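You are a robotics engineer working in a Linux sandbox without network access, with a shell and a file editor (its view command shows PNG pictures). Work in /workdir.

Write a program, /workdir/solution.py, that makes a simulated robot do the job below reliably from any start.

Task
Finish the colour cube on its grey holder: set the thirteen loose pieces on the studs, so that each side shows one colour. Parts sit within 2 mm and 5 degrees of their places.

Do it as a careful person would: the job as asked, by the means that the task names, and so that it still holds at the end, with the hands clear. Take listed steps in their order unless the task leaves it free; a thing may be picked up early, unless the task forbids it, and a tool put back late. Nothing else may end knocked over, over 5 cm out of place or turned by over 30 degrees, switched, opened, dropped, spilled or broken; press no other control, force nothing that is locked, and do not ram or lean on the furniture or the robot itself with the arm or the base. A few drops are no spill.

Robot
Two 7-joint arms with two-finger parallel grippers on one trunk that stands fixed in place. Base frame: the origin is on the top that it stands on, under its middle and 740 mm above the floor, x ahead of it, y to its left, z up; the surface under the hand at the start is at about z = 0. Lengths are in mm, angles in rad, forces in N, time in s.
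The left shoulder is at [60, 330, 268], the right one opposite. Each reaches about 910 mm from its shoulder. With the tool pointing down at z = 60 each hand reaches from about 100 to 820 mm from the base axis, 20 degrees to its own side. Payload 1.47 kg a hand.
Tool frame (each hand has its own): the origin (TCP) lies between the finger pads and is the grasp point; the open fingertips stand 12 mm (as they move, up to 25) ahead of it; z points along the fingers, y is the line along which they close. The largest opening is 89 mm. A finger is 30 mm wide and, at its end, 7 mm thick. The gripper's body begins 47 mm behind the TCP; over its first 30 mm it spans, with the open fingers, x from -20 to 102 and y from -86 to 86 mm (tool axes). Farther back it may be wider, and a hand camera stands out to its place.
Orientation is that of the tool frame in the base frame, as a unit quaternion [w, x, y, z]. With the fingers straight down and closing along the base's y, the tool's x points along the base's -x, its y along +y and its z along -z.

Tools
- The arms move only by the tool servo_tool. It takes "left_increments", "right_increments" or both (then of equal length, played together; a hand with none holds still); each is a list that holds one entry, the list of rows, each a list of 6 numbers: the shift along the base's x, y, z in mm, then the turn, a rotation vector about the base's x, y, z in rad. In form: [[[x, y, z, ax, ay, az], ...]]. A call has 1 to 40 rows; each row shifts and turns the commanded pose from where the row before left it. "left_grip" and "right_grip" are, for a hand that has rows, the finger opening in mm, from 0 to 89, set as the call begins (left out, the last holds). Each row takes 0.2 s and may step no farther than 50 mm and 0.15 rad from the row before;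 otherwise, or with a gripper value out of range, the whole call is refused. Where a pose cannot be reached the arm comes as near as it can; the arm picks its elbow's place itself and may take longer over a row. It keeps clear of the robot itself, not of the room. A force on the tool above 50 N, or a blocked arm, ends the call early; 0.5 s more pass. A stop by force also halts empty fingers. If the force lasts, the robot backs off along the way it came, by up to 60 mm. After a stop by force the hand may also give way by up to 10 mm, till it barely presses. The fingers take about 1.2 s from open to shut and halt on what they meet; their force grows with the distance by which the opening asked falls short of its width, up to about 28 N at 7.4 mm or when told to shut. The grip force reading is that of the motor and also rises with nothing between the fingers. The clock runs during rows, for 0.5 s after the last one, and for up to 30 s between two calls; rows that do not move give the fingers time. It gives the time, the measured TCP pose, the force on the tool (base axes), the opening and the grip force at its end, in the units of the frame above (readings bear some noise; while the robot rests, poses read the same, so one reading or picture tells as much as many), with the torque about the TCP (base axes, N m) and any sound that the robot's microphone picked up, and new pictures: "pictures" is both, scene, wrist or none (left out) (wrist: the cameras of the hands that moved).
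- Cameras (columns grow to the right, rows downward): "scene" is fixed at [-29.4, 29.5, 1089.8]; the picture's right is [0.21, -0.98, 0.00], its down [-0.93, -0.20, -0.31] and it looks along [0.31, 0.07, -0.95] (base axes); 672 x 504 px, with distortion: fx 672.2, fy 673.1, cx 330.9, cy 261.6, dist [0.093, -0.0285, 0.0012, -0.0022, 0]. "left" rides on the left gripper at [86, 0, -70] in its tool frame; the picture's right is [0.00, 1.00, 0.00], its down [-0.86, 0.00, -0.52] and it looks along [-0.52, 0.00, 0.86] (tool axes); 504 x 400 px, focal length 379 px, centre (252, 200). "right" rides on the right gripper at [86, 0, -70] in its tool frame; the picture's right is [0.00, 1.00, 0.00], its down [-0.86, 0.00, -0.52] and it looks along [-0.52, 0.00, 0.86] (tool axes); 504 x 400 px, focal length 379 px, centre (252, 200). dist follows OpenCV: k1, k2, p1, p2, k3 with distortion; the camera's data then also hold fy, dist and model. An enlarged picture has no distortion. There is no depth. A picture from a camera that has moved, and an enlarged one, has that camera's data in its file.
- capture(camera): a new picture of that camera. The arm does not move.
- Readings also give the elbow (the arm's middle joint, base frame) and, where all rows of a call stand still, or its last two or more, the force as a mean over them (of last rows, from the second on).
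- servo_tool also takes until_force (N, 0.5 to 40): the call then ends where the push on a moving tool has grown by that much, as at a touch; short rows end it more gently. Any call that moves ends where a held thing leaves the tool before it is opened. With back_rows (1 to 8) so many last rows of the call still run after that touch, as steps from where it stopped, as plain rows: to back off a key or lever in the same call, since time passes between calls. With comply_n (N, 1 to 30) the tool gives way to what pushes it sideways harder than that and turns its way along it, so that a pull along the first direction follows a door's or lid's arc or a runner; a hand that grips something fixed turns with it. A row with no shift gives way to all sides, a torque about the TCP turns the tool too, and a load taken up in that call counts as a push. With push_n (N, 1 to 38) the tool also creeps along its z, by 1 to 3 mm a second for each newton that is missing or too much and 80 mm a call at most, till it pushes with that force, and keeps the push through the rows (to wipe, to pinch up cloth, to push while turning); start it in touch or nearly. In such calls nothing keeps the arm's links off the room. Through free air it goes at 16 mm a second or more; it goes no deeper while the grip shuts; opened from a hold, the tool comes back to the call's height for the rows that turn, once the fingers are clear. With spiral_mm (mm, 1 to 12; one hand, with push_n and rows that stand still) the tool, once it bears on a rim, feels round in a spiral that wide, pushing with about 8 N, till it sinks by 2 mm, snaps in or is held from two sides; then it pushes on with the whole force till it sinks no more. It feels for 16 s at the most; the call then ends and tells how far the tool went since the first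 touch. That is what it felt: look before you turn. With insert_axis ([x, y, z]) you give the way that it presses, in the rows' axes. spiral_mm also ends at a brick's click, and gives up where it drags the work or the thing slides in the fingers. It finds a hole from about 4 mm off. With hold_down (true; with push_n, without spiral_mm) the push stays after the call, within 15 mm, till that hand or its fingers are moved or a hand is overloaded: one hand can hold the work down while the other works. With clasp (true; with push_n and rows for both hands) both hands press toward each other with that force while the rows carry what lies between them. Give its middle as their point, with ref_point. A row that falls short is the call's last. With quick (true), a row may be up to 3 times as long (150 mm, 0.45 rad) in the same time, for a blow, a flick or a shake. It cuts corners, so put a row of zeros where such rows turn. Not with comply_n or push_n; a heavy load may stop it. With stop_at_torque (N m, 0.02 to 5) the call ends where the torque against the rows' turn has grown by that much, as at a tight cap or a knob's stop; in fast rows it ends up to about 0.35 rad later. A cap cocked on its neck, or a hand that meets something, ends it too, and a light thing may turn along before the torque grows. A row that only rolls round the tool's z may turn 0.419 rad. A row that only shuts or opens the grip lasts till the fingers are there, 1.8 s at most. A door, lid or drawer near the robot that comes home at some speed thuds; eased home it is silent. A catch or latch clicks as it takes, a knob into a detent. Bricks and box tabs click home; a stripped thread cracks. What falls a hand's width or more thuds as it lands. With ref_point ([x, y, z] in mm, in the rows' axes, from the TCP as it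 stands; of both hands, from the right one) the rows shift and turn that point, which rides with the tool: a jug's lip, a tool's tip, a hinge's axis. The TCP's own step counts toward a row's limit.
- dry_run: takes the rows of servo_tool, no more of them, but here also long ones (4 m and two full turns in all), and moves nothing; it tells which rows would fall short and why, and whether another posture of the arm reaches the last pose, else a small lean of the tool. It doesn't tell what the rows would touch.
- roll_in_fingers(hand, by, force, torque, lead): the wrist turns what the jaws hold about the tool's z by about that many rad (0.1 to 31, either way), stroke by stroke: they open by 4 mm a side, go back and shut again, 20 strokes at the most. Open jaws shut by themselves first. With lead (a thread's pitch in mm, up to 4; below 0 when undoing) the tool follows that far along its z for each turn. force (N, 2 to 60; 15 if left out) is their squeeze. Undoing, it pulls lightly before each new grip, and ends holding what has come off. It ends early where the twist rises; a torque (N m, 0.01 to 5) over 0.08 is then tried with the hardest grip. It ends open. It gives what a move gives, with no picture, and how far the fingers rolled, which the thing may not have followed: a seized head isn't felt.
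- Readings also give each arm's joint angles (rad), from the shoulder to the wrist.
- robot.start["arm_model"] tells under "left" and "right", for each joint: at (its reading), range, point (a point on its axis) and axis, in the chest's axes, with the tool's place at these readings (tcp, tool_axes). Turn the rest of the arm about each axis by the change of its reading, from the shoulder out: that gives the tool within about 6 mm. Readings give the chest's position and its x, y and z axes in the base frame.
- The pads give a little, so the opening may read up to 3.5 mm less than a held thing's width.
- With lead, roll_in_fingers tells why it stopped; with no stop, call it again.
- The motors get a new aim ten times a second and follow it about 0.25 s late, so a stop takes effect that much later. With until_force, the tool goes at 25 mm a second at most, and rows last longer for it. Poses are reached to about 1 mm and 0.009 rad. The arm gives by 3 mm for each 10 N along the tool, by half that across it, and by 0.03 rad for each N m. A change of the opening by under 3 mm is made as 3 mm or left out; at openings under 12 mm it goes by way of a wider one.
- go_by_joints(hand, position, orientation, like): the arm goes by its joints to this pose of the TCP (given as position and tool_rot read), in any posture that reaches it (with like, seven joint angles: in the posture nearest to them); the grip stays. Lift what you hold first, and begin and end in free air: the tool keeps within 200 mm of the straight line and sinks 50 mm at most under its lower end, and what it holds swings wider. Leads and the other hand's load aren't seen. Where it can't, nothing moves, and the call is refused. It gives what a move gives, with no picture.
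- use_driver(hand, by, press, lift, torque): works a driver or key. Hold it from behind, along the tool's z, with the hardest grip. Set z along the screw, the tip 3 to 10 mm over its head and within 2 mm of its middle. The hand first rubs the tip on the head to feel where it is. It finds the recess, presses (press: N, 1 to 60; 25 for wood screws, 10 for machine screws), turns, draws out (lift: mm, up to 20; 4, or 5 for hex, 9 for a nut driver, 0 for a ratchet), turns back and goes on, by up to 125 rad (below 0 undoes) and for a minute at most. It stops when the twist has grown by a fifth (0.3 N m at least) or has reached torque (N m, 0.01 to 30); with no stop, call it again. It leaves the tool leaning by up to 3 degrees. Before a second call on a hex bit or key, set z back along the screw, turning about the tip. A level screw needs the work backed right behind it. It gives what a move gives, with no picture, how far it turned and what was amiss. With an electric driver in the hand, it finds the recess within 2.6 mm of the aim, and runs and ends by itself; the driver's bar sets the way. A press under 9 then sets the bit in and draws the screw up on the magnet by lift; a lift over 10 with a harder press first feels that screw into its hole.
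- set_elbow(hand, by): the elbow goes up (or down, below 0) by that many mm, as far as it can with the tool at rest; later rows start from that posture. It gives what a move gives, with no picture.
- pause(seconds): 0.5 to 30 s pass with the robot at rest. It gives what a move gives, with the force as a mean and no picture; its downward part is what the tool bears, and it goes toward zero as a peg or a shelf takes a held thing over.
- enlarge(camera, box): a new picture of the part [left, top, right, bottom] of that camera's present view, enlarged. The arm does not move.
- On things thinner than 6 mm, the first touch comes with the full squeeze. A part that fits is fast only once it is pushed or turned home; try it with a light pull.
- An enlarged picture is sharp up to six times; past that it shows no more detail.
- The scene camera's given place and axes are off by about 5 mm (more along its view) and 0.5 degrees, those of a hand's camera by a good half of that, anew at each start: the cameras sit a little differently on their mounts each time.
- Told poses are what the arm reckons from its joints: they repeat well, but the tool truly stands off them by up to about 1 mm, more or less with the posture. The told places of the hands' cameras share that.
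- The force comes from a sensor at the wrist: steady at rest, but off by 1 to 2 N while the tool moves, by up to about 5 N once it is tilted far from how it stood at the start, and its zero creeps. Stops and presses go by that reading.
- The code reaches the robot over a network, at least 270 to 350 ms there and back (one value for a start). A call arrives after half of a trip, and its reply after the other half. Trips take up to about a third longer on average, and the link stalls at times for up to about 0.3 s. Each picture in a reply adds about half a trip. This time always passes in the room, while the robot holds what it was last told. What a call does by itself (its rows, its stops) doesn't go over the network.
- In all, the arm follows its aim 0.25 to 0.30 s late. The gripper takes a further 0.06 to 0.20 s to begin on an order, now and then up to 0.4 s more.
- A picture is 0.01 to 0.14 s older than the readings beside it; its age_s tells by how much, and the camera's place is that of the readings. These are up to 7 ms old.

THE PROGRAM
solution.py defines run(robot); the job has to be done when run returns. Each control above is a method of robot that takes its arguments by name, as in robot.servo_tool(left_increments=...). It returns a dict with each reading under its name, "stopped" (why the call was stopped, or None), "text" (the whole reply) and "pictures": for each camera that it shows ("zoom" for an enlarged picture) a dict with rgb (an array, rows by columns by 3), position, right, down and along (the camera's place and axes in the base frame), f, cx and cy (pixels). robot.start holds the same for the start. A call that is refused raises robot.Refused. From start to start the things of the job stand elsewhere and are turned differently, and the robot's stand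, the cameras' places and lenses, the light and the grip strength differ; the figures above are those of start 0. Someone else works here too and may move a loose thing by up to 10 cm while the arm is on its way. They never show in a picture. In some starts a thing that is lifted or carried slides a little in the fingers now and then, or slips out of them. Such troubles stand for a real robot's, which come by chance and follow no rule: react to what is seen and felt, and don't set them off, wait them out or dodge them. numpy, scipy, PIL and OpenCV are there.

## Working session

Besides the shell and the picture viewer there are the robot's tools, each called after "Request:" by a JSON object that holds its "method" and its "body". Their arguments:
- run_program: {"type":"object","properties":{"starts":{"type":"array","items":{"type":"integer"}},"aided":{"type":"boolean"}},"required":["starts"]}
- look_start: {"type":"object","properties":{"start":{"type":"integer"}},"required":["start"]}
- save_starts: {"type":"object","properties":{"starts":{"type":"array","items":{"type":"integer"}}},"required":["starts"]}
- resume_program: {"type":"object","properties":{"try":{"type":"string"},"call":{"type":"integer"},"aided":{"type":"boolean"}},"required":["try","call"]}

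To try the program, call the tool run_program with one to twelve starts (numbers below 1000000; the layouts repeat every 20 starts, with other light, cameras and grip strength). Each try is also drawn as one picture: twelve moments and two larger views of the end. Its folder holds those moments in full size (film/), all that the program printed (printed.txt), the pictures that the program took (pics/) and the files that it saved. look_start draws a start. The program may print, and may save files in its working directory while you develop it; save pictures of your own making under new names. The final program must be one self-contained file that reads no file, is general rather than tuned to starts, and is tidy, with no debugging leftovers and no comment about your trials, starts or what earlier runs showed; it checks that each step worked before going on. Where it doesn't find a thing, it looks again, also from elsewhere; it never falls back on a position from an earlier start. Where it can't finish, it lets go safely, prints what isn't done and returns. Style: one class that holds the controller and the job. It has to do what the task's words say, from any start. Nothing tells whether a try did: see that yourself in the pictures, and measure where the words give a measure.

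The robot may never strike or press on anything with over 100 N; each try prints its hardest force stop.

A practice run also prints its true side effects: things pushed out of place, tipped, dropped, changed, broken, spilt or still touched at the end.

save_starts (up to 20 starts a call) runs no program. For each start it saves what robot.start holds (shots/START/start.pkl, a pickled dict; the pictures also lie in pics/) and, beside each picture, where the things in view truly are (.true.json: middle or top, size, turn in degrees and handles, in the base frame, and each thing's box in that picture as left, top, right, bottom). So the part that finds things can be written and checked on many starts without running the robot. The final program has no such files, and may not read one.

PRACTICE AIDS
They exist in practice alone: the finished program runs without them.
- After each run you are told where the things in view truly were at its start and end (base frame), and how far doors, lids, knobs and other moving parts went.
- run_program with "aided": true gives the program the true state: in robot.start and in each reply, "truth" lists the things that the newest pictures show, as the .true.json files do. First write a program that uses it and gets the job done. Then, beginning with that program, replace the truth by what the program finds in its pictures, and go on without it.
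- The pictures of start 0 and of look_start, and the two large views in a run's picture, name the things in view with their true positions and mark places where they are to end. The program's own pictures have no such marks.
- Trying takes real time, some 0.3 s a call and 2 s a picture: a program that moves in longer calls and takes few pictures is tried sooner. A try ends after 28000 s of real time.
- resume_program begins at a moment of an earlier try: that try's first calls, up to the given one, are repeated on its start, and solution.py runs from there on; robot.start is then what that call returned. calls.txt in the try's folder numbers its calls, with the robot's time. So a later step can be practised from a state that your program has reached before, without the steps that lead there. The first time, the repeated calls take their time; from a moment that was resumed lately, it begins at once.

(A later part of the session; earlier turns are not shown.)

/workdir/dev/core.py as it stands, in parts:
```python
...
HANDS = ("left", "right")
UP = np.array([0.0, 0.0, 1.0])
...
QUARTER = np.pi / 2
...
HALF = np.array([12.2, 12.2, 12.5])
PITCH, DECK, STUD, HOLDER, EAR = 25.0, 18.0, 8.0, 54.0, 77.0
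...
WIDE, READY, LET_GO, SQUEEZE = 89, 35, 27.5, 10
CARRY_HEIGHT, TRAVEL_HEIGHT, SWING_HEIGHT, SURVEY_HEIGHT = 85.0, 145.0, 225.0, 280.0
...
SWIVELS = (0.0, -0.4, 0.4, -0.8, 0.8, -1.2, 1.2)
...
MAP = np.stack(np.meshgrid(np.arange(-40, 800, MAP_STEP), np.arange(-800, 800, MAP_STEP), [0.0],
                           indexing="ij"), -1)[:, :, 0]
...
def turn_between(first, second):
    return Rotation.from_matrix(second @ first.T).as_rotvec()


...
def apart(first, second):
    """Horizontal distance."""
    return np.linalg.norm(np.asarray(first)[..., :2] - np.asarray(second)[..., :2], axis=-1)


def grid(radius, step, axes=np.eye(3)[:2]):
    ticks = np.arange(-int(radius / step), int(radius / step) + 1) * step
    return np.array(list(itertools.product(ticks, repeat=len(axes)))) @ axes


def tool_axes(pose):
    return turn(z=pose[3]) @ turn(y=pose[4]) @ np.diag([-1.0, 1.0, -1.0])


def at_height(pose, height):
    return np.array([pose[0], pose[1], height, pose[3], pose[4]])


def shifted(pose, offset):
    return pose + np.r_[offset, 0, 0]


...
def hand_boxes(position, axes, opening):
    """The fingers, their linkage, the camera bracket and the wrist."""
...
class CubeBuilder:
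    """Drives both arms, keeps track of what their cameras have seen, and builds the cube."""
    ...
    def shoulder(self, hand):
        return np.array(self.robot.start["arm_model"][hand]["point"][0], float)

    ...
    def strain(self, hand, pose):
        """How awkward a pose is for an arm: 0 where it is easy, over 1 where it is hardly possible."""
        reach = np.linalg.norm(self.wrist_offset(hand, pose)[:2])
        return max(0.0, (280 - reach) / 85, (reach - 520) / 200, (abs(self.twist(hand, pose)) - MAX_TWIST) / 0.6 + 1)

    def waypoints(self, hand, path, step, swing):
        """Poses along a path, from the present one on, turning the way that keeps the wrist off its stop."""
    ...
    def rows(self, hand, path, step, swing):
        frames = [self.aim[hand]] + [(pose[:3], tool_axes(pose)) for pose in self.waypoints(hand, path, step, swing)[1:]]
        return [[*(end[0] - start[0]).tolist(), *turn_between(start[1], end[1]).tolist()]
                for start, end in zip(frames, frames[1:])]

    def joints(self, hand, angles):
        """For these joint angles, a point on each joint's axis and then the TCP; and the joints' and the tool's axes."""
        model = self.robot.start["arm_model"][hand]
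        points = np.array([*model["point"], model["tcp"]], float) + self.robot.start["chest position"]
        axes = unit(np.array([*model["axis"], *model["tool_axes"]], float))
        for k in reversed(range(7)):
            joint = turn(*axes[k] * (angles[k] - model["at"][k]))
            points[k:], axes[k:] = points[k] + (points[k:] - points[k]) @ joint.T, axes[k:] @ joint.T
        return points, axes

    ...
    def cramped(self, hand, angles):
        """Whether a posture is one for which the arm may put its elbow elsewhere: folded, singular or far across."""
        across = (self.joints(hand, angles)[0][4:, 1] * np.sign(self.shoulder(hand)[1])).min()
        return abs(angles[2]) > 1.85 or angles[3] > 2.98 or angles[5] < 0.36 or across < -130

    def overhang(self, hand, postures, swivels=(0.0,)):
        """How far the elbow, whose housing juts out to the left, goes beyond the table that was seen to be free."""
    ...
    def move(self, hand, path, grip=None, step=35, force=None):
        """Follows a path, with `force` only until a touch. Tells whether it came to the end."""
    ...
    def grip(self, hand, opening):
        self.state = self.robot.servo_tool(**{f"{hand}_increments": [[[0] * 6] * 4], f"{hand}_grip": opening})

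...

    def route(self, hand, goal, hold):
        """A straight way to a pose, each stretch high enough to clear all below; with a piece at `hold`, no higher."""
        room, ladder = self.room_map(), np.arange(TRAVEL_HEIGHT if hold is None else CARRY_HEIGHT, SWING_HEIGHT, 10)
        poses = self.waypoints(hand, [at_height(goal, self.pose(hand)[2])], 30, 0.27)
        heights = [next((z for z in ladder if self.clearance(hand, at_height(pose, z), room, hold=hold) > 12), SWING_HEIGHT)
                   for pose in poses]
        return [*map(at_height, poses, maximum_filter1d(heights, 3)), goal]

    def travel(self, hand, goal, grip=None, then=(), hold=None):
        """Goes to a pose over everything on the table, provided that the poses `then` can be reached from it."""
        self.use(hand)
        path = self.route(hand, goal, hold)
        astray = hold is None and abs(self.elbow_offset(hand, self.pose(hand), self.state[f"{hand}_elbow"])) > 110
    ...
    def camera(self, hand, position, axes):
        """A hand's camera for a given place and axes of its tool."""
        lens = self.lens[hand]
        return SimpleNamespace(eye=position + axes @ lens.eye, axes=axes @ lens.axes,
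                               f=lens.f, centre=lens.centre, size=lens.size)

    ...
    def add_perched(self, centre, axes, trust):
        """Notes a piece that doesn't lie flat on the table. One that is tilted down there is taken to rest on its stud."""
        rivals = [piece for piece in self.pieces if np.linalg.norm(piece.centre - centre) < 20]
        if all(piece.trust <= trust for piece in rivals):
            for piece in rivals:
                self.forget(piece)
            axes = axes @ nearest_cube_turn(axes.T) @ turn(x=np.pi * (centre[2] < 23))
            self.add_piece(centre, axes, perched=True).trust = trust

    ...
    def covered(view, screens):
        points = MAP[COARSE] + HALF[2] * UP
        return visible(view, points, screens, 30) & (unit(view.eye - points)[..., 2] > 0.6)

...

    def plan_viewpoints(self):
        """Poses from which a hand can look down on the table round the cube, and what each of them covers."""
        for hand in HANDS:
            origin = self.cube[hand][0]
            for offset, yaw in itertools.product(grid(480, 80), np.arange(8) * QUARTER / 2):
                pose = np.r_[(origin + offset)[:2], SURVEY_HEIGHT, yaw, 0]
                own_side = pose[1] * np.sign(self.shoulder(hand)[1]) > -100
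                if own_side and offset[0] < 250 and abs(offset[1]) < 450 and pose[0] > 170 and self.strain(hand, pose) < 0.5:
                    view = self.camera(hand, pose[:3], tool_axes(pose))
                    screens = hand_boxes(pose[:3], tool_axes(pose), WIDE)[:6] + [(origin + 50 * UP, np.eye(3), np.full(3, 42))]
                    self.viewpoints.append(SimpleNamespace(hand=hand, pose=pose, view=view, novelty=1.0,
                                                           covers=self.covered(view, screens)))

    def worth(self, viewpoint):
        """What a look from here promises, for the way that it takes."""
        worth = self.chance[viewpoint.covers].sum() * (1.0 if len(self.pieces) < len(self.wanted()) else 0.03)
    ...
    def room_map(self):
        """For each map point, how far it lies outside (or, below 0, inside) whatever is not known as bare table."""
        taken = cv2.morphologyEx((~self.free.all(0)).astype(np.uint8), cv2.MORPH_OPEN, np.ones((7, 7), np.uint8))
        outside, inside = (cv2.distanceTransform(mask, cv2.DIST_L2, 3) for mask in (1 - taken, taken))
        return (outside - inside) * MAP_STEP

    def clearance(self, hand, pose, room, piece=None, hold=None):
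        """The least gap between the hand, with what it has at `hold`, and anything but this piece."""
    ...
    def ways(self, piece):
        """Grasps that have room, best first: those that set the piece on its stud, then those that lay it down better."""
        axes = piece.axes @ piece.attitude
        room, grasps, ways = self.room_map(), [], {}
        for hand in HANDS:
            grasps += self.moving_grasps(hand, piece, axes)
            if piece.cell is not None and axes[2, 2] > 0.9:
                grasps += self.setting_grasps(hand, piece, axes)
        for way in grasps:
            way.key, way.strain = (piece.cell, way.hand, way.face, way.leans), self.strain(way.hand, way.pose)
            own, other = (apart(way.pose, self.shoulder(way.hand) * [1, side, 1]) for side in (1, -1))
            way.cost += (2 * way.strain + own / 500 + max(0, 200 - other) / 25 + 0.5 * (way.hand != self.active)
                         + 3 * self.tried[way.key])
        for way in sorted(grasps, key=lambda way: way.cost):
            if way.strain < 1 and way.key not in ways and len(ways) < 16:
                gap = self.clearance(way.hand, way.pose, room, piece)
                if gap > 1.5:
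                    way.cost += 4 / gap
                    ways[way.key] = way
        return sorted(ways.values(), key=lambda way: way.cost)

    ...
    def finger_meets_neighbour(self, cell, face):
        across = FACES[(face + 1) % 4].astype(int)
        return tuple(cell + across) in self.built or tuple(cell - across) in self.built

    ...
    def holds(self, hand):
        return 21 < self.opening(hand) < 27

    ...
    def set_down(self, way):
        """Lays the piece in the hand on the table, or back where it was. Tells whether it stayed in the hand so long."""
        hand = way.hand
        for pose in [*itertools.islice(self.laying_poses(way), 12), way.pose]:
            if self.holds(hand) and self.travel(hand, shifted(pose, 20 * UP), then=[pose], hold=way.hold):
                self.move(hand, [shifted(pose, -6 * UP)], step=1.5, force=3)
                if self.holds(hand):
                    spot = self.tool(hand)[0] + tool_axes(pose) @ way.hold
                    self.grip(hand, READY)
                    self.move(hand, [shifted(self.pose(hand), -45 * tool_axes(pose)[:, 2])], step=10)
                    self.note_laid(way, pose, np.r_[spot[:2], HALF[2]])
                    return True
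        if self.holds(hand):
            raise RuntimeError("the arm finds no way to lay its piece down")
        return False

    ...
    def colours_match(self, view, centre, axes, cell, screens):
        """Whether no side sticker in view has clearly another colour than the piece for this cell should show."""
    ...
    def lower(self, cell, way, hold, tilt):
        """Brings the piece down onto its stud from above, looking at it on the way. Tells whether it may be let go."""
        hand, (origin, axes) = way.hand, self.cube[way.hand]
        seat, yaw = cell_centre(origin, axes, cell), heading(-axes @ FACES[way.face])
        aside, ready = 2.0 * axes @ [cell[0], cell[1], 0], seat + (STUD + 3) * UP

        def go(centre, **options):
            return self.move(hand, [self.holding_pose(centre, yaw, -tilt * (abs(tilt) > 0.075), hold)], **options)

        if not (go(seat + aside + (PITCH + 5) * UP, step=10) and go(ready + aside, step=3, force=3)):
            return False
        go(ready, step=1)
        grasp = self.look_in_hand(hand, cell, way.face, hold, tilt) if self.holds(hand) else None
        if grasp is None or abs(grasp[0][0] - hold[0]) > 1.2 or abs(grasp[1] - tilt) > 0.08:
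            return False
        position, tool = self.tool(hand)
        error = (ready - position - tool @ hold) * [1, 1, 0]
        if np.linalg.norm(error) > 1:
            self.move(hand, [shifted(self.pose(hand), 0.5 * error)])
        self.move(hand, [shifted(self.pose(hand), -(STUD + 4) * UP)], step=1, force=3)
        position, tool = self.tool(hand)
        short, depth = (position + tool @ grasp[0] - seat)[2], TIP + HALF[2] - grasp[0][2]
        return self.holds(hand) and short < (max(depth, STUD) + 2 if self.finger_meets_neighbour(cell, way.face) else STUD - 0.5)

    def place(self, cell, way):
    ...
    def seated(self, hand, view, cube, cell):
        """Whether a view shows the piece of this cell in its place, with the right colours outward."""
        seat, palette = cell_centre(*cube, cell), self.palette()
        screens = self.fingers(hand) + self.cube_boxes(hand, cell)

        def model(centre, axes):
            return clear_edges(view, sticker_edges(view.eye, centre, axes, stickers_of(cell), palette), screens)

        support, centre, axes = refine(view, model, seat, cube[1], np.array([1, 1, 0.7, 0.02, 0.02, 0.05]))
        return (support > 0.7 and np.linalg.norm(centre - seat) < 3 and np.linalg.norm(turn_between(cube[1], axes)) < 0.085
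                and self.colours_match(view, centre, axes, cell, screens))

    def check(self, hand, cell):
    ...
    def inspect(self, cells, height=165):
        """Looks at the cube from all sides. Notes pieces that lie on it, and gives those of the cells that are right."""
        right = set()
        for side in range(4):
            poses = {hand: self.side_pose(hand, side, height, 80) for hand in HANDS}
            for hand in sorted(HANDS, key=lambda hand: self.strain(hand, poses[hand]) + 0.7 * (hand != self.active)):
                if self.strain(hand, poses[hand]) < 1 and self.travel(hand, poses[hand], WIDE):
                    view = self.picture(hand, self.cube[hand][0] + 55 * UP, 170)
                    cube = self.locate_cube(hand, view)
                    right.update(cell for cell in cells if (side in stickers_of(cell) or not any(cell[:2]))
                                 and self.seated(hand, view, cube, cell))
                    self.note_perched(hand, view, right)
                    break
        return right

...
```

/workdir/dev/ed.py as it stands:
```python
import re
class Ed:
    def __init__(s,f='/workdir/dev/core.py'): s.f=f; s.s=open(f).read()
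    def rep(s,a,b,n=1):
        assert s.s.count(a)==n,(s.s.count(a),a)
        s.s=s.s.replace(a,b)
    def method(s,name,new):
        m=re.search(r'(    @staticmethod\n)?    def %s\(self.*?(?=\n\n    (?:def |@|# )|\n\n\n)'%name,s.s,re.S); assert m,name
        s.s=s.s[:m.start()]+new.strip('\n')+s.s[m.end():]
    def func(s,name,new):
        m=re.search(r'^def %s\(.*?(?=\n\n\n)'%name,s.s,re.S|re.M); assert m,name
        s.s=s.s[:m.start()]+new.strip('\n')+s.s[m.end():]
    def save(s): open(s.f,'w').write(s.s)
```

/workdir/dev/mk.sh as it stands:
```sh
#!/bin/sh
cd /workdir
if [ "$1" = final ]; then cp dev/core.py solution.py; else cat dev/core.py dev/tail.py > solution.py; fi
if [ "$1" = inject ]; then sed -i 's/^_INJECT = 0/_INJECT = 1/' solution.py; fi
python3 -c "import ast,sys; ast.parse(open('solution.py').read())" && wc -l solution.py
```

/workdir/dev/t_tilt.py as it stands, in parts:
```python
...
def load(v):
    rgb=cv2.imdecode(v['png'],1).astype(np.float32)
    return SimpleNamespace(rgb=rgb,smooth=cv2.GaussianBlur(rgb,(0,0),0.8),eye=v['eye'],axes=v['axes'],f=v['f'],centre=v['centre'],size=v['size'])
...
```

```bash
cd /workdir && cat > dev/t_sing2.py <<'E'
import pickle,glob,numpy as np,sys
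sys.path.insert(0,'dev')
import core
from core import *
np.set_printoptions(precision=2,suppress=True,linewidth=200)
rows=[]
for f in sorted(glob.glob('runs/01[5-9]_start*/moves.pkl')+glob.glob('runs/02*_start*/moves.pkl')):
    M,free,start=pickle.load(open(f,'rb'))
    me=CubeBuilder.__new__(CubeBuilder); me.robot=SimpleNamespace(start=start)
    for m in M:
        if m['who'][0]=='grip' or m['name']!='servo_tool' or 'travel' not in m['who'][1:2]: continue
        h=m['hand']; a=np.array(m['before']); S=[]
        for r in m['k'][h+'_increments'][0]:
            points,axes=me.joints(h,a)
            J=np.c_[np.cross(axes[:7], points[7] - points[:7]), 200 * axes[:7]].T
            S.append(np.linalg.svd(J,compute_uv=False)[-1])
            a=a+np.linalg.lstsq(J,np.r_[r[:3],200*np.array(r[3:])],rcond=1e-2)[0]
        points,axes=me.joints(h,a)
        J=np.c_[np.cross(axes[:7], points[7] - points[:7]), 200 * axes[:7]].T
        S.append(np.linalg.svd(J,compute_uv=False)[-1])
        rows.append((min(S),round(S[0]),round(S[-1]),f.split('/')[1],m['n'],m['hand'],m['who'][:3],np.array(m['pos']).round(),a,np.array(m['after'])))
rows.sort(key=lambda r:r[0])
for r in rows[:25]: print(round(r[0],1),*r[1:])
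print(len(rows),np.percentile([r[0] for r in rows],[0.1,0.5,1,2,5,10,25,50,75]))
E
python3 dev/t_sing2.py | cut -c1-220
```

```text
2.9 92 71 015_start17 326 right ['move', 'travel', 'pick'] [ 407. -196.   87.] [ 0.72  0.32 -0.33  2.11  3.25 -0.74 -1.48] [-1.07 -0.56  1.46  2.53  0.78  0.85  1.14]
6.4 31 6 017_start14 159 right ['move', 'travel', 'set_down'] [ 400. -190.   54.] [ 0.51 -0.04 -0.12  2.94  0.13 -0.15 -0.14] [ 0.32 -0.06  0.13  2.89  0.21 -0.04 -0.16]
6.7 87 76 015_start1 856 left ['move', 'travel', 'pick'] [496.  92.  88.] [ 0.46  0.7   0.59  2.2   1.53 -1.2  -0.46] [-1.06 -1.03  1.89  2.44  0.45  0.19  1.1 ]
16.0 78 40 015_start7 215 left ['move', 'travel', 'place'] [317.  13. 123.] [-0.34 -0.18  1.25  2.48  0.22  0.7  -0.82] [-0.37 -0.15  1.25  2.42  0.21  0.78 -0.83]
17.7 112 74 015_start1 947 left ['move', 'travel', 'pick'] [ 191. -293.   87.] [-1.22 -0.79  2.47  1.53  0.66  1.    1.39] [ 0.83  0.88  0.78  1.41 -0.64  1.12  2.07]
19.3 52 41 017_start15 132 left ['move', 'travel', 'place'] [316. -32. 123.] [-0.85 -0.22  1.82  2.29  0.26  0.81  0.79] [-0.23  0.18  1.21  2.29 -0.23  0.81  1.13]
19.7 43 57 017_start15 146 left ['move', 'travel', 'pick'] [141. -92.  88.] [ 0.14  0.32  1.26  2.4  -0.44  0.66  1.3 ] [ 0.24  0.24  1.14  2.36 -0.33  0.71  1.22]
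20.5 43 59 015_start15 134 left ['move', 'travel', 'pick'] [144. -94.  87.] [ 0.21  0.32  1.19  2.39 -0.44  0.67  1.3 ] [ 0.24  0.26  1.13  2.35 -0.35  0.72  1.23]
20.9 21 54 017_start15 169 left ['move', 'travel', 'pick'] [ 453. -230.   88.] [ 0.94  0.87  0.03  1.16 -0.02  1.11 -2.11] [ 0.93  0.92  0.05  1.08 -0.04  1.15 -2.1 ]
22.2 60 22 017_start0 158 right ['move', 'travel', 'set_down'] [307. -86.  50.] [ 1.94 -0.2  -1.69  2.87  1.84  0.77 -3.02] [ 1.33  0.23 -1.03  2.84  1.85  1.21 -2.88]
22.3 54 26 015_start7 226 left ['move', 'travel', 'check'] [343. -13. 145.] [-0.81 -0.16  1.67  2.27  0.21  0.86 -0.05] [-0.83 -0.24  1.67  2.26  0.3   0.89 -0.12]
23.2 60 61 017_start19 142 right ['move', 'travel', 'place'] [262.  14. 124.] [ 0.17 -0.12  0.88  2.46  0.14  0.76 -2.2 ] [ 0.23 -0.11  0.81  2.45  0.12  0.77 -2.19]
24.9 112 64 015_start9 126 left ['move', 'travel', 'pick'] [ 195. -338.   88.] [-1.22 -1.01  2.33  1.28  0.83  1.12  1.57] [ 0.99  1.03  0.71  1.07 -0.63  1.24  2.21]
26.4 61 44 015_start1 889 left ['move', 'travel', 'set_down'] [314.  53.  51.] [ 0.1   0.14  1.15  2.83 -2.04  1.02  2.92] [ 0.44  0.23  0.82  2.76 -1.89  1.16  2.85]
26.9 30 69 015_start9 324 left ['move', 'travel', 'place'] [ 316. -110.  149.] [ 0.14  0.29  0.95  2.11 -0.32  0.91 -0.28] [ 0.23  0.33  0.87  2.   -0.3   0.95 -0.31]
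28.6 31 70 015_start17 446 left ['move', 'travel', 'place'] [365. -33. 148.] [-0.52  0.52  1.5   2.2  -0.65  0.98 -0.23] [-0.44  0.56  1.44  2.12 -0.66  1.05 -0.22]
28.7 50 34 015_start1 692 left ['move', 'travel', 'set_down'] [309.  55.  55.] [-0.74 -0.62  2.3   2.91  0.95 -0.48  0.72] [ 0.52  0.02  0.6   2.76 -1.8   0.74  2.68]
30.2 114 30 017_start14 153 right ['move', 'travel', 'pick'] [ 428. -201.   77.] [-0.1  -0.2   0.56  2.86 -0.13  0.14  0.73] [-0.34 -0.11  0.68  2.76 -0.55  0.19  1.04]
30.8 34 82 015_start9 195 left ['move', 'travel', 'place'] [264. -81. 124.] [-1.59 -0.09  2.72  2.28  0.07  0.77 -2.09] [-1.48 -0.12  2.58  2.23  0.09  0.81 -2.1 ]
31.6 53 45 015_start15 120 left ['move', 'travel', 'place'] [316. -32. 123.] [-0.79 -0.28  1.75  2.29  0.34  0.83  0.73] [-0.24  0.17  1.21  2.29 -0.23  0.8   1.13]
32.3 113 55 015_start9 189 left ['move', 'travel', 'pick'] [ 237. -356.   88.] [-1.33 -1.1   2.33  1.11  0.83  1.2   2.43] [-1.51 -1.21  2.28  0.76  0.81  1.4   2.49]
33.9 46 49 015_start10 321 right ['move', 'travel', 'set_down'] [ 328. -153.   53.] [ 1.39 -0.29 -1.18  2.91  1.87  0.47 -2.93] [ 1.31 -0.21 -1.11  2.91  1.72  0.59 -2.75]
33.9 61 34 017_start15 313 left ['move', 'travel', 'place'] [262. -33. 123.] [-0.38 -0.21  1.45  2.39  0.29  0.81  2.43] [-0.39 -0.2   1.44  2.39  0.28  0.79  2.43]
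34.7 112 35 015_start7 313 right ['move', 'travel', 'set_down'] [ 307. -144.   54.] [ 0.7  -0.3  -0.07  3.01  0.71  0.23 -1.4 ] [ 0.81 -0.24 -0.16  2.96  0.88  0.24 -1.54]
34.8 35 39 015_start15 560 left ['move', 'travel', 'check'] [226. -60. 146.] [-0.08 -0.13  1.23  2.34  0.16  0.84 -2.1 ] [-0.12 -0.14  1.27  2.34  0.17  0.85 -2.1 ]
1226 [ 6.5  19.83 25.25 35.04 50.51 57.88 68.22 81.41 90.6 ]
```

```bash
cd /workdir && awk -F'[][ ]' '$2>=280 && $2<=335' runs/017_start1/trace.txt | cut -c1-260
```

```text
[280 478]    move/pick/handle right [85.0, -129.3, 50.1] o 34.9 F [0.1, 0.0, 0.4]  
[281 479]    move/pick/handle right [85.7, -128.7, 79.8] o 34.9 F [0.4, 0.0, 0.3]  
[281 479] pick (None, 'right', 4, (0, 1.08)) [  78.5 -126.8   34.6] False [-4.  0. 22.] 0.3
[282 482]    move/swing/park right [85.2, -128.7, 225.4] o 34.9 F [0.6, 0.1, 0.3]  
[283 486]    swing/park/use right [360.5, -330.1, 359.7] o 34.9 F [0.5, -0.1, 0.2]  
[283 486]    overhang 232.97 ['reachable', 'travel', 'pick', 'handle']
[283 486]    overhang 37.62 ['swing', 'travel', 'pick', 'handle']
[284 486] REFUSED go_by_joints ['swing', 'travel', 'pick'] it found no way there; nothing moved
[285 486] REFUSED go_by_joints ['swing', 'travel', 'pick'] it found no way there; nothing moved
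[285 486] pick (None, 'left', 4, (0, 1.08)) [  84.  -129.1   34.5] None [-4.  0. 22.] 0
[285 486]    overhang 232.97 ['reachable', 'travel', 'pick', 'handle']
[285 486]    overhang 25.34 ['swing', 'travel', 'pick', 'handle']
[285 486]    overhang 38.82 ['swing', 'travel', 'pick', 'handle']
[285 486]    overhang 43.18 ['swing', 'travel', 'pick', 'handle']
[285 486] pick (None, 'left', 4, (-0.35, 0.87)) [  84.3 -136.4   31.8] None [-4.  0. 22.] 0
[285 486]    overhang 14.02 ['swing', 'park', 'use', 'travel']
[286 488]    swing/park/use left [360.0, 330.1, 360.4] o 88.7 F [-0.1, 0.3, 0.3]  
[288 494]    move/travel/pick right [85.7, -128.7, 79.9] o 34.9 F [0.4, 0.0, 0.8]  
[289 494]   examine [  83.9 -125.1   12.5] [  84.1 -125.6   12.2] .....,..,,....,......., 0.93 stud [-1.1  4.6 -0.2] yaw 92.0 tilt 90
[290 496]    move/pick/handle right [85.6, -129.4, 57.6] o 34.9 F [0.3, 0.1, 0.3]  
[291 497]    move/pick/handle right [85.4, -129.0, 50.5] o 34.9 F [0.1, 0.2, 0.6]  
[292 498]    move/pick/handle right [85.6, -129.1, 80.1] o 34.9 F [0.4, 0.4, 0.6]  
[292 498] pick (None, 'right', 4, (0, 1.08)) [  85.2 -128.8   34.5] False [-4.  0. 22.] 0.3
[293 501]    move/swing/park right [85.1, -129.2, 225.4] o 34.9 F [0.3, 0.2, 0.4]  
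[294 504]    swing/park/use right [360.5, -329.9, 360.2] o 34.9 F [0.5, 0.4, 0.7]  
[294 504]    overhang 232.97 ['reachable', 'travel', 'pick', 'handle']
[294 504]    overhang 37.54 ['swing', 'travel', 'pick', 'handle']
[295 504] REFUSED go_by_joints ['swing', 'travel', 'pick'] it found no way there; nothing moved
[296 504] REFUSED go_by_joints ['swing', 'travel', 'pick'] it found no way there; nothing moved
[296 504] pick (None, 'left', 4, (0, 1.08)) [  84.2 -129.6   34.2] None [-4.  0. 22.] 0
[296 504]    overhang 232.97 ['reachable', 'travel', 'pick', 'handle']
[296 504]    overhang 25.31 ['swing', 'travel', 'pick', 'handle']
[296 504]    overhang 38.74 ['swing', 'travel', 'pick', 'handle']
[296 504]    overhang 43.08 ['swing', 'travel', 'pick', 'handle']
[296 504] pick (None, 'left', 4, (-0.35, 0.87)) [  84.4 -136.9   31.5] None [-4.  0. 22.] 0
[296 504]    overhang 14.02 ['swing', 'park', 'use', 'travel']
[297 507]    swing/park/use left [360.0, 330.1, 360.4] o 88.7 F [-0.2, 0.2, 0.4]  
[299 513]    move/travel/pick right [85.7, -129.9, 79.4] o 34.9 F [0.3, -0.2, 0.2]  
[300 513]   examine [  84.1 -125.6   12.2] [  84.  -125.5   12.3] .....,..,,.....,........, 0.93 stud [-1.   4.5 -0.3] yaw 92.0 tilt 90
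[301 515]    move/pick/handle right [85.1, -129.5, 57.3] o 34.9 F [0.3, -0.1, 0.5]  
[302 516]    move/pick/handle right [85.1, -129.5, 51.9] o 34.9 F [0.3, 0.3, 0.2]  
[303 517]    move/pick/handle right [85.7, -129.4, 79.6] o 34.9 F [0.4, 0.2, 0.3]  
[303 517] pick (None, 'right', 4, (0, 1.08)) [  85.4 -129.4   34.2] False [-4.  0. 22.] 0.3
[304 519]    move/swing/park right [85.6, -129.4, 225.6] o 34.9 F [0.5, 0.1, 0.5]  
[305 523]    swing/park/use right [360.3, -330.1, 360.5] o 34.9 F [0.5, 0.3, 0.3]  
[305 523]    overhang 232.97 ['reachable', 'travel', 'pick', 'handle']
[305 523]    overhang 37.56 ['swing', 'travel', 'pick', 'handle']
[306 523] REFUSED go_by_joints ['swing', 'travel', 'pick'] it found no way there; nothing moved
[307 523] REFUSED go_by_joints ['swing', 'travel', 'pick'] it found no way there; nothing moved
[307 523] pick (None, 'left', 4, (0, 1.08)) [  84.1 -129.5   34.3] None [-4.  0. 22.] 0
[307 523]    overhang 232.97 ['reachable', 'travel', 'pick', 'handle']
[307 523]    overhang 25.32 ['swing', 'travel', 'pick', 'handle']
[307 523]    overhang 38.75 ['swing', 'travel', 'pick', 'handle']
[307 523]    overhang 43.1 ['swing', 'travel', 'pick', 'handle']
[307 523] pick (None, 'left', 4, (-0.35, 0.87)) [  84.3 -136.8   31.6] None [-4.  0. 22.] 0
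[307 523]    overhang 14.02 ['swing', 'park', 'use', 'travel']
[308 525]    swing/park/use left [360.0, 330.1, 360.4] o 88.7 F [-0.2, 0.2, 0.2]  
[310 532]    move/travel/pick right [85.7, -130.2, 79.3] o 34.9 F [0.3, 0.4, 0.4]  
[311 532]   examine [  84.  -125.5   12.3] [  84.2 -125.4   12.4] .....,..,,......,........., 0.93 stud [-1.2  4.4 -0.4] yaw 92.0 tilt 90
[312 533]    move/pick/handle right [86.3, -129.0, 57.0] o 34.9 F [0.6, 0.4, 0.3]  
[313 535]    move/pick/handle right [85.5, -129.6, 52.5] o 34.9 F [0.7, 0.0, 0.4]  
[314 536]    move/pick/handle right [85.6, -129.1, 79.3] o 34.9 F [0.7, 0.3, 0.9]  
[314 536] pick (None, 'right', 4, (0, 1.08)) [  85.3 -129.3   34.3] False [-4.  0. 22.] 0.3
[315 538]    move/swing/park right [85.5, -129.3, 224.2] o 34.9 F [0.6, 0.3, 0.1]  
[316 542]    swing/park/use right [360.5, -330.2, 360.0] o 34.9 F [0.4, 0.2, 0.1]  
[316 542]    overhang 232.97 ['reachable', 'travel', 'pick', 'handle']
[316 542]    overhang 37.57 ['swing', 'travel', 'pick', 'handle']
[317 542] REFUSED go_by_joints ['swing', 'travel', 'pick'] it found no way there; nothing moved
[318 542] REFUSED go_by_joints ['swing', 'travel', 'pick'] it found no way there; nothing moved
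[318 542] pick (None, 'left', 4, (0, 1.08)) [  84.3 -129.4   34.4] None [-4.  0. 22.] 0
[318 542]    overhang 232.97 ['reachable', 'travel', 'pick', 'handle']
[318 542]    overhang 25.33 ['swing', 'travel', 'pick', 'handle']
[318 542]    overhang 38.78 ['swing', 'travel', 'pick', 'handle']
[318 542]    overhang 43.13 ['swing', 'travel', 'pick', 'handle']
[318 542] pick (None, 'left', 4, (-0.35, 0.87)) [  84.6 -136.7   31.7] None [-4.  0. 22.] 0
[318 542]    overhang 232.97 ['reachable', 'travel', 'pick', 'handle']
[318 542]    overhang 37.57 ['swing', 'travel', 'pick', 'handle']
[319 542] REFUSED go_by_joints ['swing', 'travel', 'pick'] it found no way there; nothing moved
[320 542] REFUSED go_by_joints ['swing', 'travel', 'pick'] it found no way there; nothing moved
[320 542] pick (None, 'left', 4, (0, 0)) [  84.3 -129.4   34.4] None [-4.  0. 22.] 0
[320 542]    overhang 14.02 ['swing', 'park', 'use', 'travel']
[321 545]    swing/park/use left [360.0, 330.1, 360.4] o 88.7 F [0.1, 0.3, 0.3]  
[323 553]    move/travel/pick right [83.8, -98.9, 74.2] o 34.9 F [0.3, 0.0, 0.4]  
[324 553]   examine [  84.2 -125.4   12.4] [  83.1 -125.1   12.1] .....,...,,......,.........., 0.93 stud [-0.1  4.1 -0.1] yaw 92.0 tilt 90
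[325 554]    move/pick/handle right [83.4, -105.6, 53.1] o 34.9 F [0.5, -0.1, 0.6]  
[326 556]    move/pick/handle right [83.9, -113.2, 32.3] o 34.9 F [0.6, 0.2, 0.7]  
[327 558]    grip/pick/handle right [83.9, -113.3, 32.3] o 24.5 F [1.0, 0.2, 0.6]  
[327 558] pick (None, 'right', 5, (-0.35, -0.35)) [  83.8 -114.1   31.7] True [-4.  0. 22.] 0
[329 563]    move/travel/set_down right [369.0, -356.5, 51.7] o 24.5 F [0.0, 0.6, -0.7]  
[330 567]    move/set_down/handle right [368.9, -356.1, 32.3] o 24.5 F [0.1, 0.7, -0.2] stopped in row 16 (right hand): the force on the tool changed by as much as was asked; the 
[331 569]    grip/set_down/handle right [368.9, -356.2, 32.3] o 34.9 F [0.3, 0.6, -0.9]  
[332 571]    move/set_down/handle right [384.6, -357.4, 75.2] o 34.9 F [0.2, 0.6, -1.3]  
[333 571]   examine [ 357.6 -355.1   12.5] [ 357.7 -354.9   12.3] ......,.....,....,,..........., 0.96 stud [ 4.3 -0.1 -0.3] yaw -5.0 tilt 90
[333 571] set_down [ 384.6 -357.4   75.2] True
[334 574]    move/swing/survey right [384.2, -358.2, 225.2] o 34.9 F [0.2, 0.3, -1.0]  
[335 576]    swing/survey/advance right [579.5, -509.5, 279.5] o 34.9 F [0.3, 0.3, 0.2]  
```

```bash
cd /workdir && cp dev/core.py dev/core_v5.py && cat > dev/e6.py <<'E'
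import sys; sys.path.insert(0,'dev')
from ed import Ed
e=Ed()
e.method('forecast','''
    def jacobian(self, hand, angles):
        points, axes = self.joints(hand, angles)
        return np.c_[np.cross(axes[:7], points[7] - points[:7]), 200 * axes[:7]].T

    def forecast(self, hand, path):
        """The joint angles through which an arm follows a path."""
        postures = [np.array(self.state[f"{hand}_joint angles"])]
        for pose in self.waypoints(hand, path, 35, 0.14)[1:]:
            points, axes = self.joints(hand, postures[-1])
            error = np.r_[pose[:3] - points[7], 200 * turn_between(axes[7:].T, tool_axes(pose))]
            postures.append(postures[-1] + np.linalg.lstsq(self.jacobian(hand, postures[-1]), error, rcond=1e-2)[0])
        return np.array(postures)
''')
e.method('reachable','''
    def reachable(self, hand, path):
        """Whether an arm can follow a path, clear of its joints' stops, of singular postures and of the wall."""
        postures = self.forecast(hand, path)
        low, high = np.array(self.robot.start["arm_model"][hand]["range"]).T
        room = np.minimum(postures - low, high - postures)
        agility = np.array([np.linalg.svd(self.jacobian(hand, angles))[1][-1] for angles in postures])
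        if (room < np.minimum(0.08, room[0] - 0.01)).any() or agility.min() < min(18, agility[0] - 2):
            return False
        swivels = SWIVELS if any(self.cramped(hand, angles) for angles in postures) else SWIVELS[:1]
        if self.overhang(hand, postures, swivels):
            return False
        rows = self.rows(hand, path, 150, 0.8)
        return "fall short" not in self.robot.dry_run(**{f"{hand}_increments": [rows[:40]]})["text"]
''')
e.rep('''            self.grip(hand, READY)
        self.move(hand, [shifted(pose, back)])
''','''            self.grip(hand, READY)
        self.tried[way.key] += 2
        self.move(hand, [shifted(pose, back)])
''')
e.rep('''        self.free |= apart(MAP, centre) < 30
''','''        self.free |= apart(MAP, centre) < 30
        screens += [(other.centre, other.axes, HALF + 1) for other in self.pieces if other is not piece]
''')
e.save()
E
python3 dev/e6.py && sh dev/mk.sh && awk 'length>120{print FILENAME": "FNR": "length}' dev/core.py; cat shots/0/pics/*scene*.true.json | head -60
```

```text
1455 solution.py
dev/core.py: 511: 121
dev/core.py: 516: 121
dev/core.py: 621: 124
dev/core.py: 799: 123
dev/core.py: 925: 125
dev/core.py: 927: 127
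dev/core.py: 1011: 122
dev/core.py: 1095: 121
dev/core.py: 1173: 129
dev/core.py: 1209: 123
dev/core.py: 1231: 121
{"time_s": 0.0, "things": [{"name": "studded piece", "centre": [311.0, -48.0, 17.0], "size": [24.0, 24.0, 33.0], "yaw": -98.0, "tilt": 0, "foot_top_z": [0.0, 33.0], "box": [409, 271, 428, 292]}, {"name": "studded piece", "centre": [191.0, 179.0, 17.0], "size": [24.0, 24.0, 33.0], "yaw": -126.0, "tilt": 0, "foot_top_z": [0.0, 33.0], "box": [257, 312, 278, 335]}, {"name": "studded piece", "centre": [395.0, -46.0, 17.0], "size": [24.0, 24.0, 33.0], "yaw": -90.0, "tilt": 0, "foot_top_z": [0.0, 33.0], "box": [417, 225, 435, 245]}, {"name": "studded piece", "centre": [199.0, 258.0, 17.0], "size": [24.0, 24.0, 33.0], "yaw": -97.0, "tilt": 0, "foot_top_z": [0.0, 33.0], "box": [212, 299, 232, 320]}, {"name": "plain piece", "centre": [158.0, -17.0, 12.0], "size": [24.0, 24.0, 25.0], "yaw": 147.0, "tilt": 0, "foot_top_z": [0.0, 25.0], "box": [372, 357, 394, 380]}, {"name": "edge piece", "centre": [314.0, 409.0, 12.0], "size": [24.0, 24.0, 25.0], "yaw": 108.0, "tilt": 0, "foot_top_z": [0.0, 25.0], "box": [143, 217, 161, 236]}, {"name": "edge piece", "centre": [367.0, 215.0, 12.0], "size": [24.0, 24.0, 25.0], "yaw": -174.0, "tilt": 0, "foot_top_z": [0.0, 25.0], "box": [264, 211, 280, 230]}, {"name": "edge piece", "centre": [445.0, 94.0, 12.0], "size": [24.0, 24.0, 25.0], "yaw": 74.0, "tilt": 0, "foot_top_z": [0.0, 25.0], "box": [341, 181, 360, 203]}, {"name": "edge piece", "centre": [278.0, 484.0, 12.0], "size": [24.0, 24.0, 25.0], "yaw": 1.0, "tilt": 0, "foot_top_z": [0.0, 25.0], "box": [91, 227, 114, 248]}, {"name": "corner piece", "centre": [333.0, -193.0, 12.0], "size": [24.0, 24.0, 25.0], "yaw": -87.0, "tilt": 0, "foot_top_z": [0.0, 25.0], "box": [498, 277, 518, 297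]}, {"name": "corner piece", "centre": [206.0, 37.0, 12.0], "size": [24.0, 24.0, 25.0], "yaw": 26.0, "tilt": 0, "foot_top_z": [0.0, 25.0], "box": [346, 322, 364, 343]}, {"name": "corner piece", "centre": [523.0, -196.0, 12.0], "size": [24.0, 24.0, 25.0], "yaw": -1.0, "tilt": 0, "foot_top_z": [0.0, 25.0], "box": [520, 175, 533, 194]}, {"name": "corner piece", "centre": [463.0, -14.0, 12.0], "size": [24.0, 24.0, 25.0], "yaw": 169.0, "tilt": 0, "foot_top_z": [0.0, 25.0], "box": [405, 184, 423, 206]}, {"name": "cube leaflet", "centre": [633.0, 90.0, 133.0], "size": [420.0, 193.0, 265.0], "yaw": -90.0, "tilt": 0, "foot_top_z": [0.0, 265.0], "box": [249, -2, 534, 170]}, {"name": "tennis ball", "centre": [513.0, 383.0, 33.0], "size": [66.0, 66.0, 66.0], "yaw": 62.0, "tilt": 0, "foot_top_z": [0.0, 66.0], "box": [177, 123, 190, 139]}]}
```

```bash
cd /workdir && cat > dev/e7.py <<'E'
import sys; sys.path.insert(0,'dev')
from ed import Ed
e=Ed()
e.rep('''        frames = [self.aim[hand]] + [(pose[:3], tool_axes(pose)) for pose in self.waypoints(hand, path, step, swing)[1:]]
''','''        poses = self.waypoints(hand, path, step, swing)[1:]
        frames = [self.aim[hand]] + [(pose[:3], tool_axes(pose)) for pose in poses]
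''')
e.rep('''"""For these joint angles, a point on each joint's axis and then the TCP; and the joints' and the tool's axes."""''',
'''"""For these angles, a point on each joint's axis and then the TCP; and the joints' and the tool's axes."""''')
e.method('route','''
    def route(self, hand, goal, hold):
        """A straight way to a pose, each stretch high enough to clear all below; with a piece at `hold`, no higher."""
        room, ladder = self.room_map(), np.arange(TRAVEL_HEIGHT if hold is None else CARRY_HEIGHT, SWING_HEIGHT, 10)

        def safe_height(pose):
            clear = (z for z in ladder if self.clearance(hand, at_height(pose, z), room, hold=hold) > 12)
            return next(clear, SWING_HEIGHT)

        poses = self.waypoints(hand, [at_height(goal, self.pose(hand)[2])], 30, 0.27)
        return [*map(at_height, poses, maximum_filter1d([*map(safe_height, poses)], 3)), goal]
''')
e.rep('''"""Notes a piece that doesn't lie flat on the table. One that is tilted down there is taken to rest on its stud."""''',
'''"""Notes a piece that doesn't lie flat on the table; if it is low, it is taken to rest on its stud."""''')
e.method('plan_viewpoints','''
    def plan_viewpoints(self):
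        """Poses from which a hand can look down on the table round the cube, and what each of them covers."""
        for hand in HANDS:
            origin = self.cube[hand][0]
            cube = (origin + 50 * UP, np.eye(3), np.full(3, 42))
            for offset, yaw in itertools.product(grid(480, 80), np.arange(8) * QUARTER / 2):
                pose = np.r_[(origin + offset)[:2], SURVEY_HEIGHT, yaw, 0]
                own_side = pose[1] * np.sign(self.shoulder(hand)[1]) > -100
                over_work = offset[0] < 250 and abs(offset[1]) < 450 and pose[0] > 170
                if own_side and over_work and self.strain(hand, pose) < 0.5:
                    view = self.camera(hand, pose[:3], tool_axes(pose))
                    covers = self.covered(view, hand_boxes(pose[:3], tool_axes(pose), WIDE)[:6] + [cube])
                    self.viewpoints.append(SimpleNamespace(hand=hand, pose=pose, view=view, covers=covers, novelty=1.0))
''')
e.rep('''"""Grasps that have room, best first: those that set the piece on its stud, then those that lay it down better."""''',
'''"""Grasps that have room, best first: those that set the piece on its stud, then those that only move it."""''')
e.rep('''"""Lays the piece in the hand on the table, or back where it was. Tells whether it stayed in the hand so long."""''',
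'''"""Lays the piece in the hand on the table, or back where it was. Tells whether it was held to the end."""''')
e.rep('''        return self.holds(hand) and short < (max(depth, STUD) + 2 if self.finger_meets_neighbour(cell, way.face) else STUD - 0.5)
''','''        allowed = max(depth, STUD) + 2 if self.finger_meets_neighbour(cell, way.face) else STUD - 0.5
        return self.holds(hand) and short < allowed
''')
e.rep('''        return (support > 0.7 and np.linalg.norm(centre - seat) < 3 and np.linalg.norm(turn_between(cube[1], axes)) < 0.085
                and self.colours_match(view, centre, axes, cell, screens))
''','''        in_place = np.linalg.norm(centre - seat) < 3 and np.linalg.norm(turn_between(cube[1], axes)) < 0.085
        return support > 0.7 and in_place and self.colours_match(view, centre, axes, cell, screens)
''')
e.rep('''"""Looks at the cube from all sides. Notes pieces that lie on it, and gives those of the cells that are right."""''',
'''"""Looks at the cube from all sides, noting pieces that lie on it. Gives those of the cells that are right."""''')
e.save()
E
python3 dev/e7.py && sh dev/mk.sh && awk 'length>120{print FILENAME": "FNR": "length}' dev/core.py; python3 -m pyflakes dev/core.py 2>&1 | head
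```

```text
1461 solution.py
python3.13: No module named pyflakes
```

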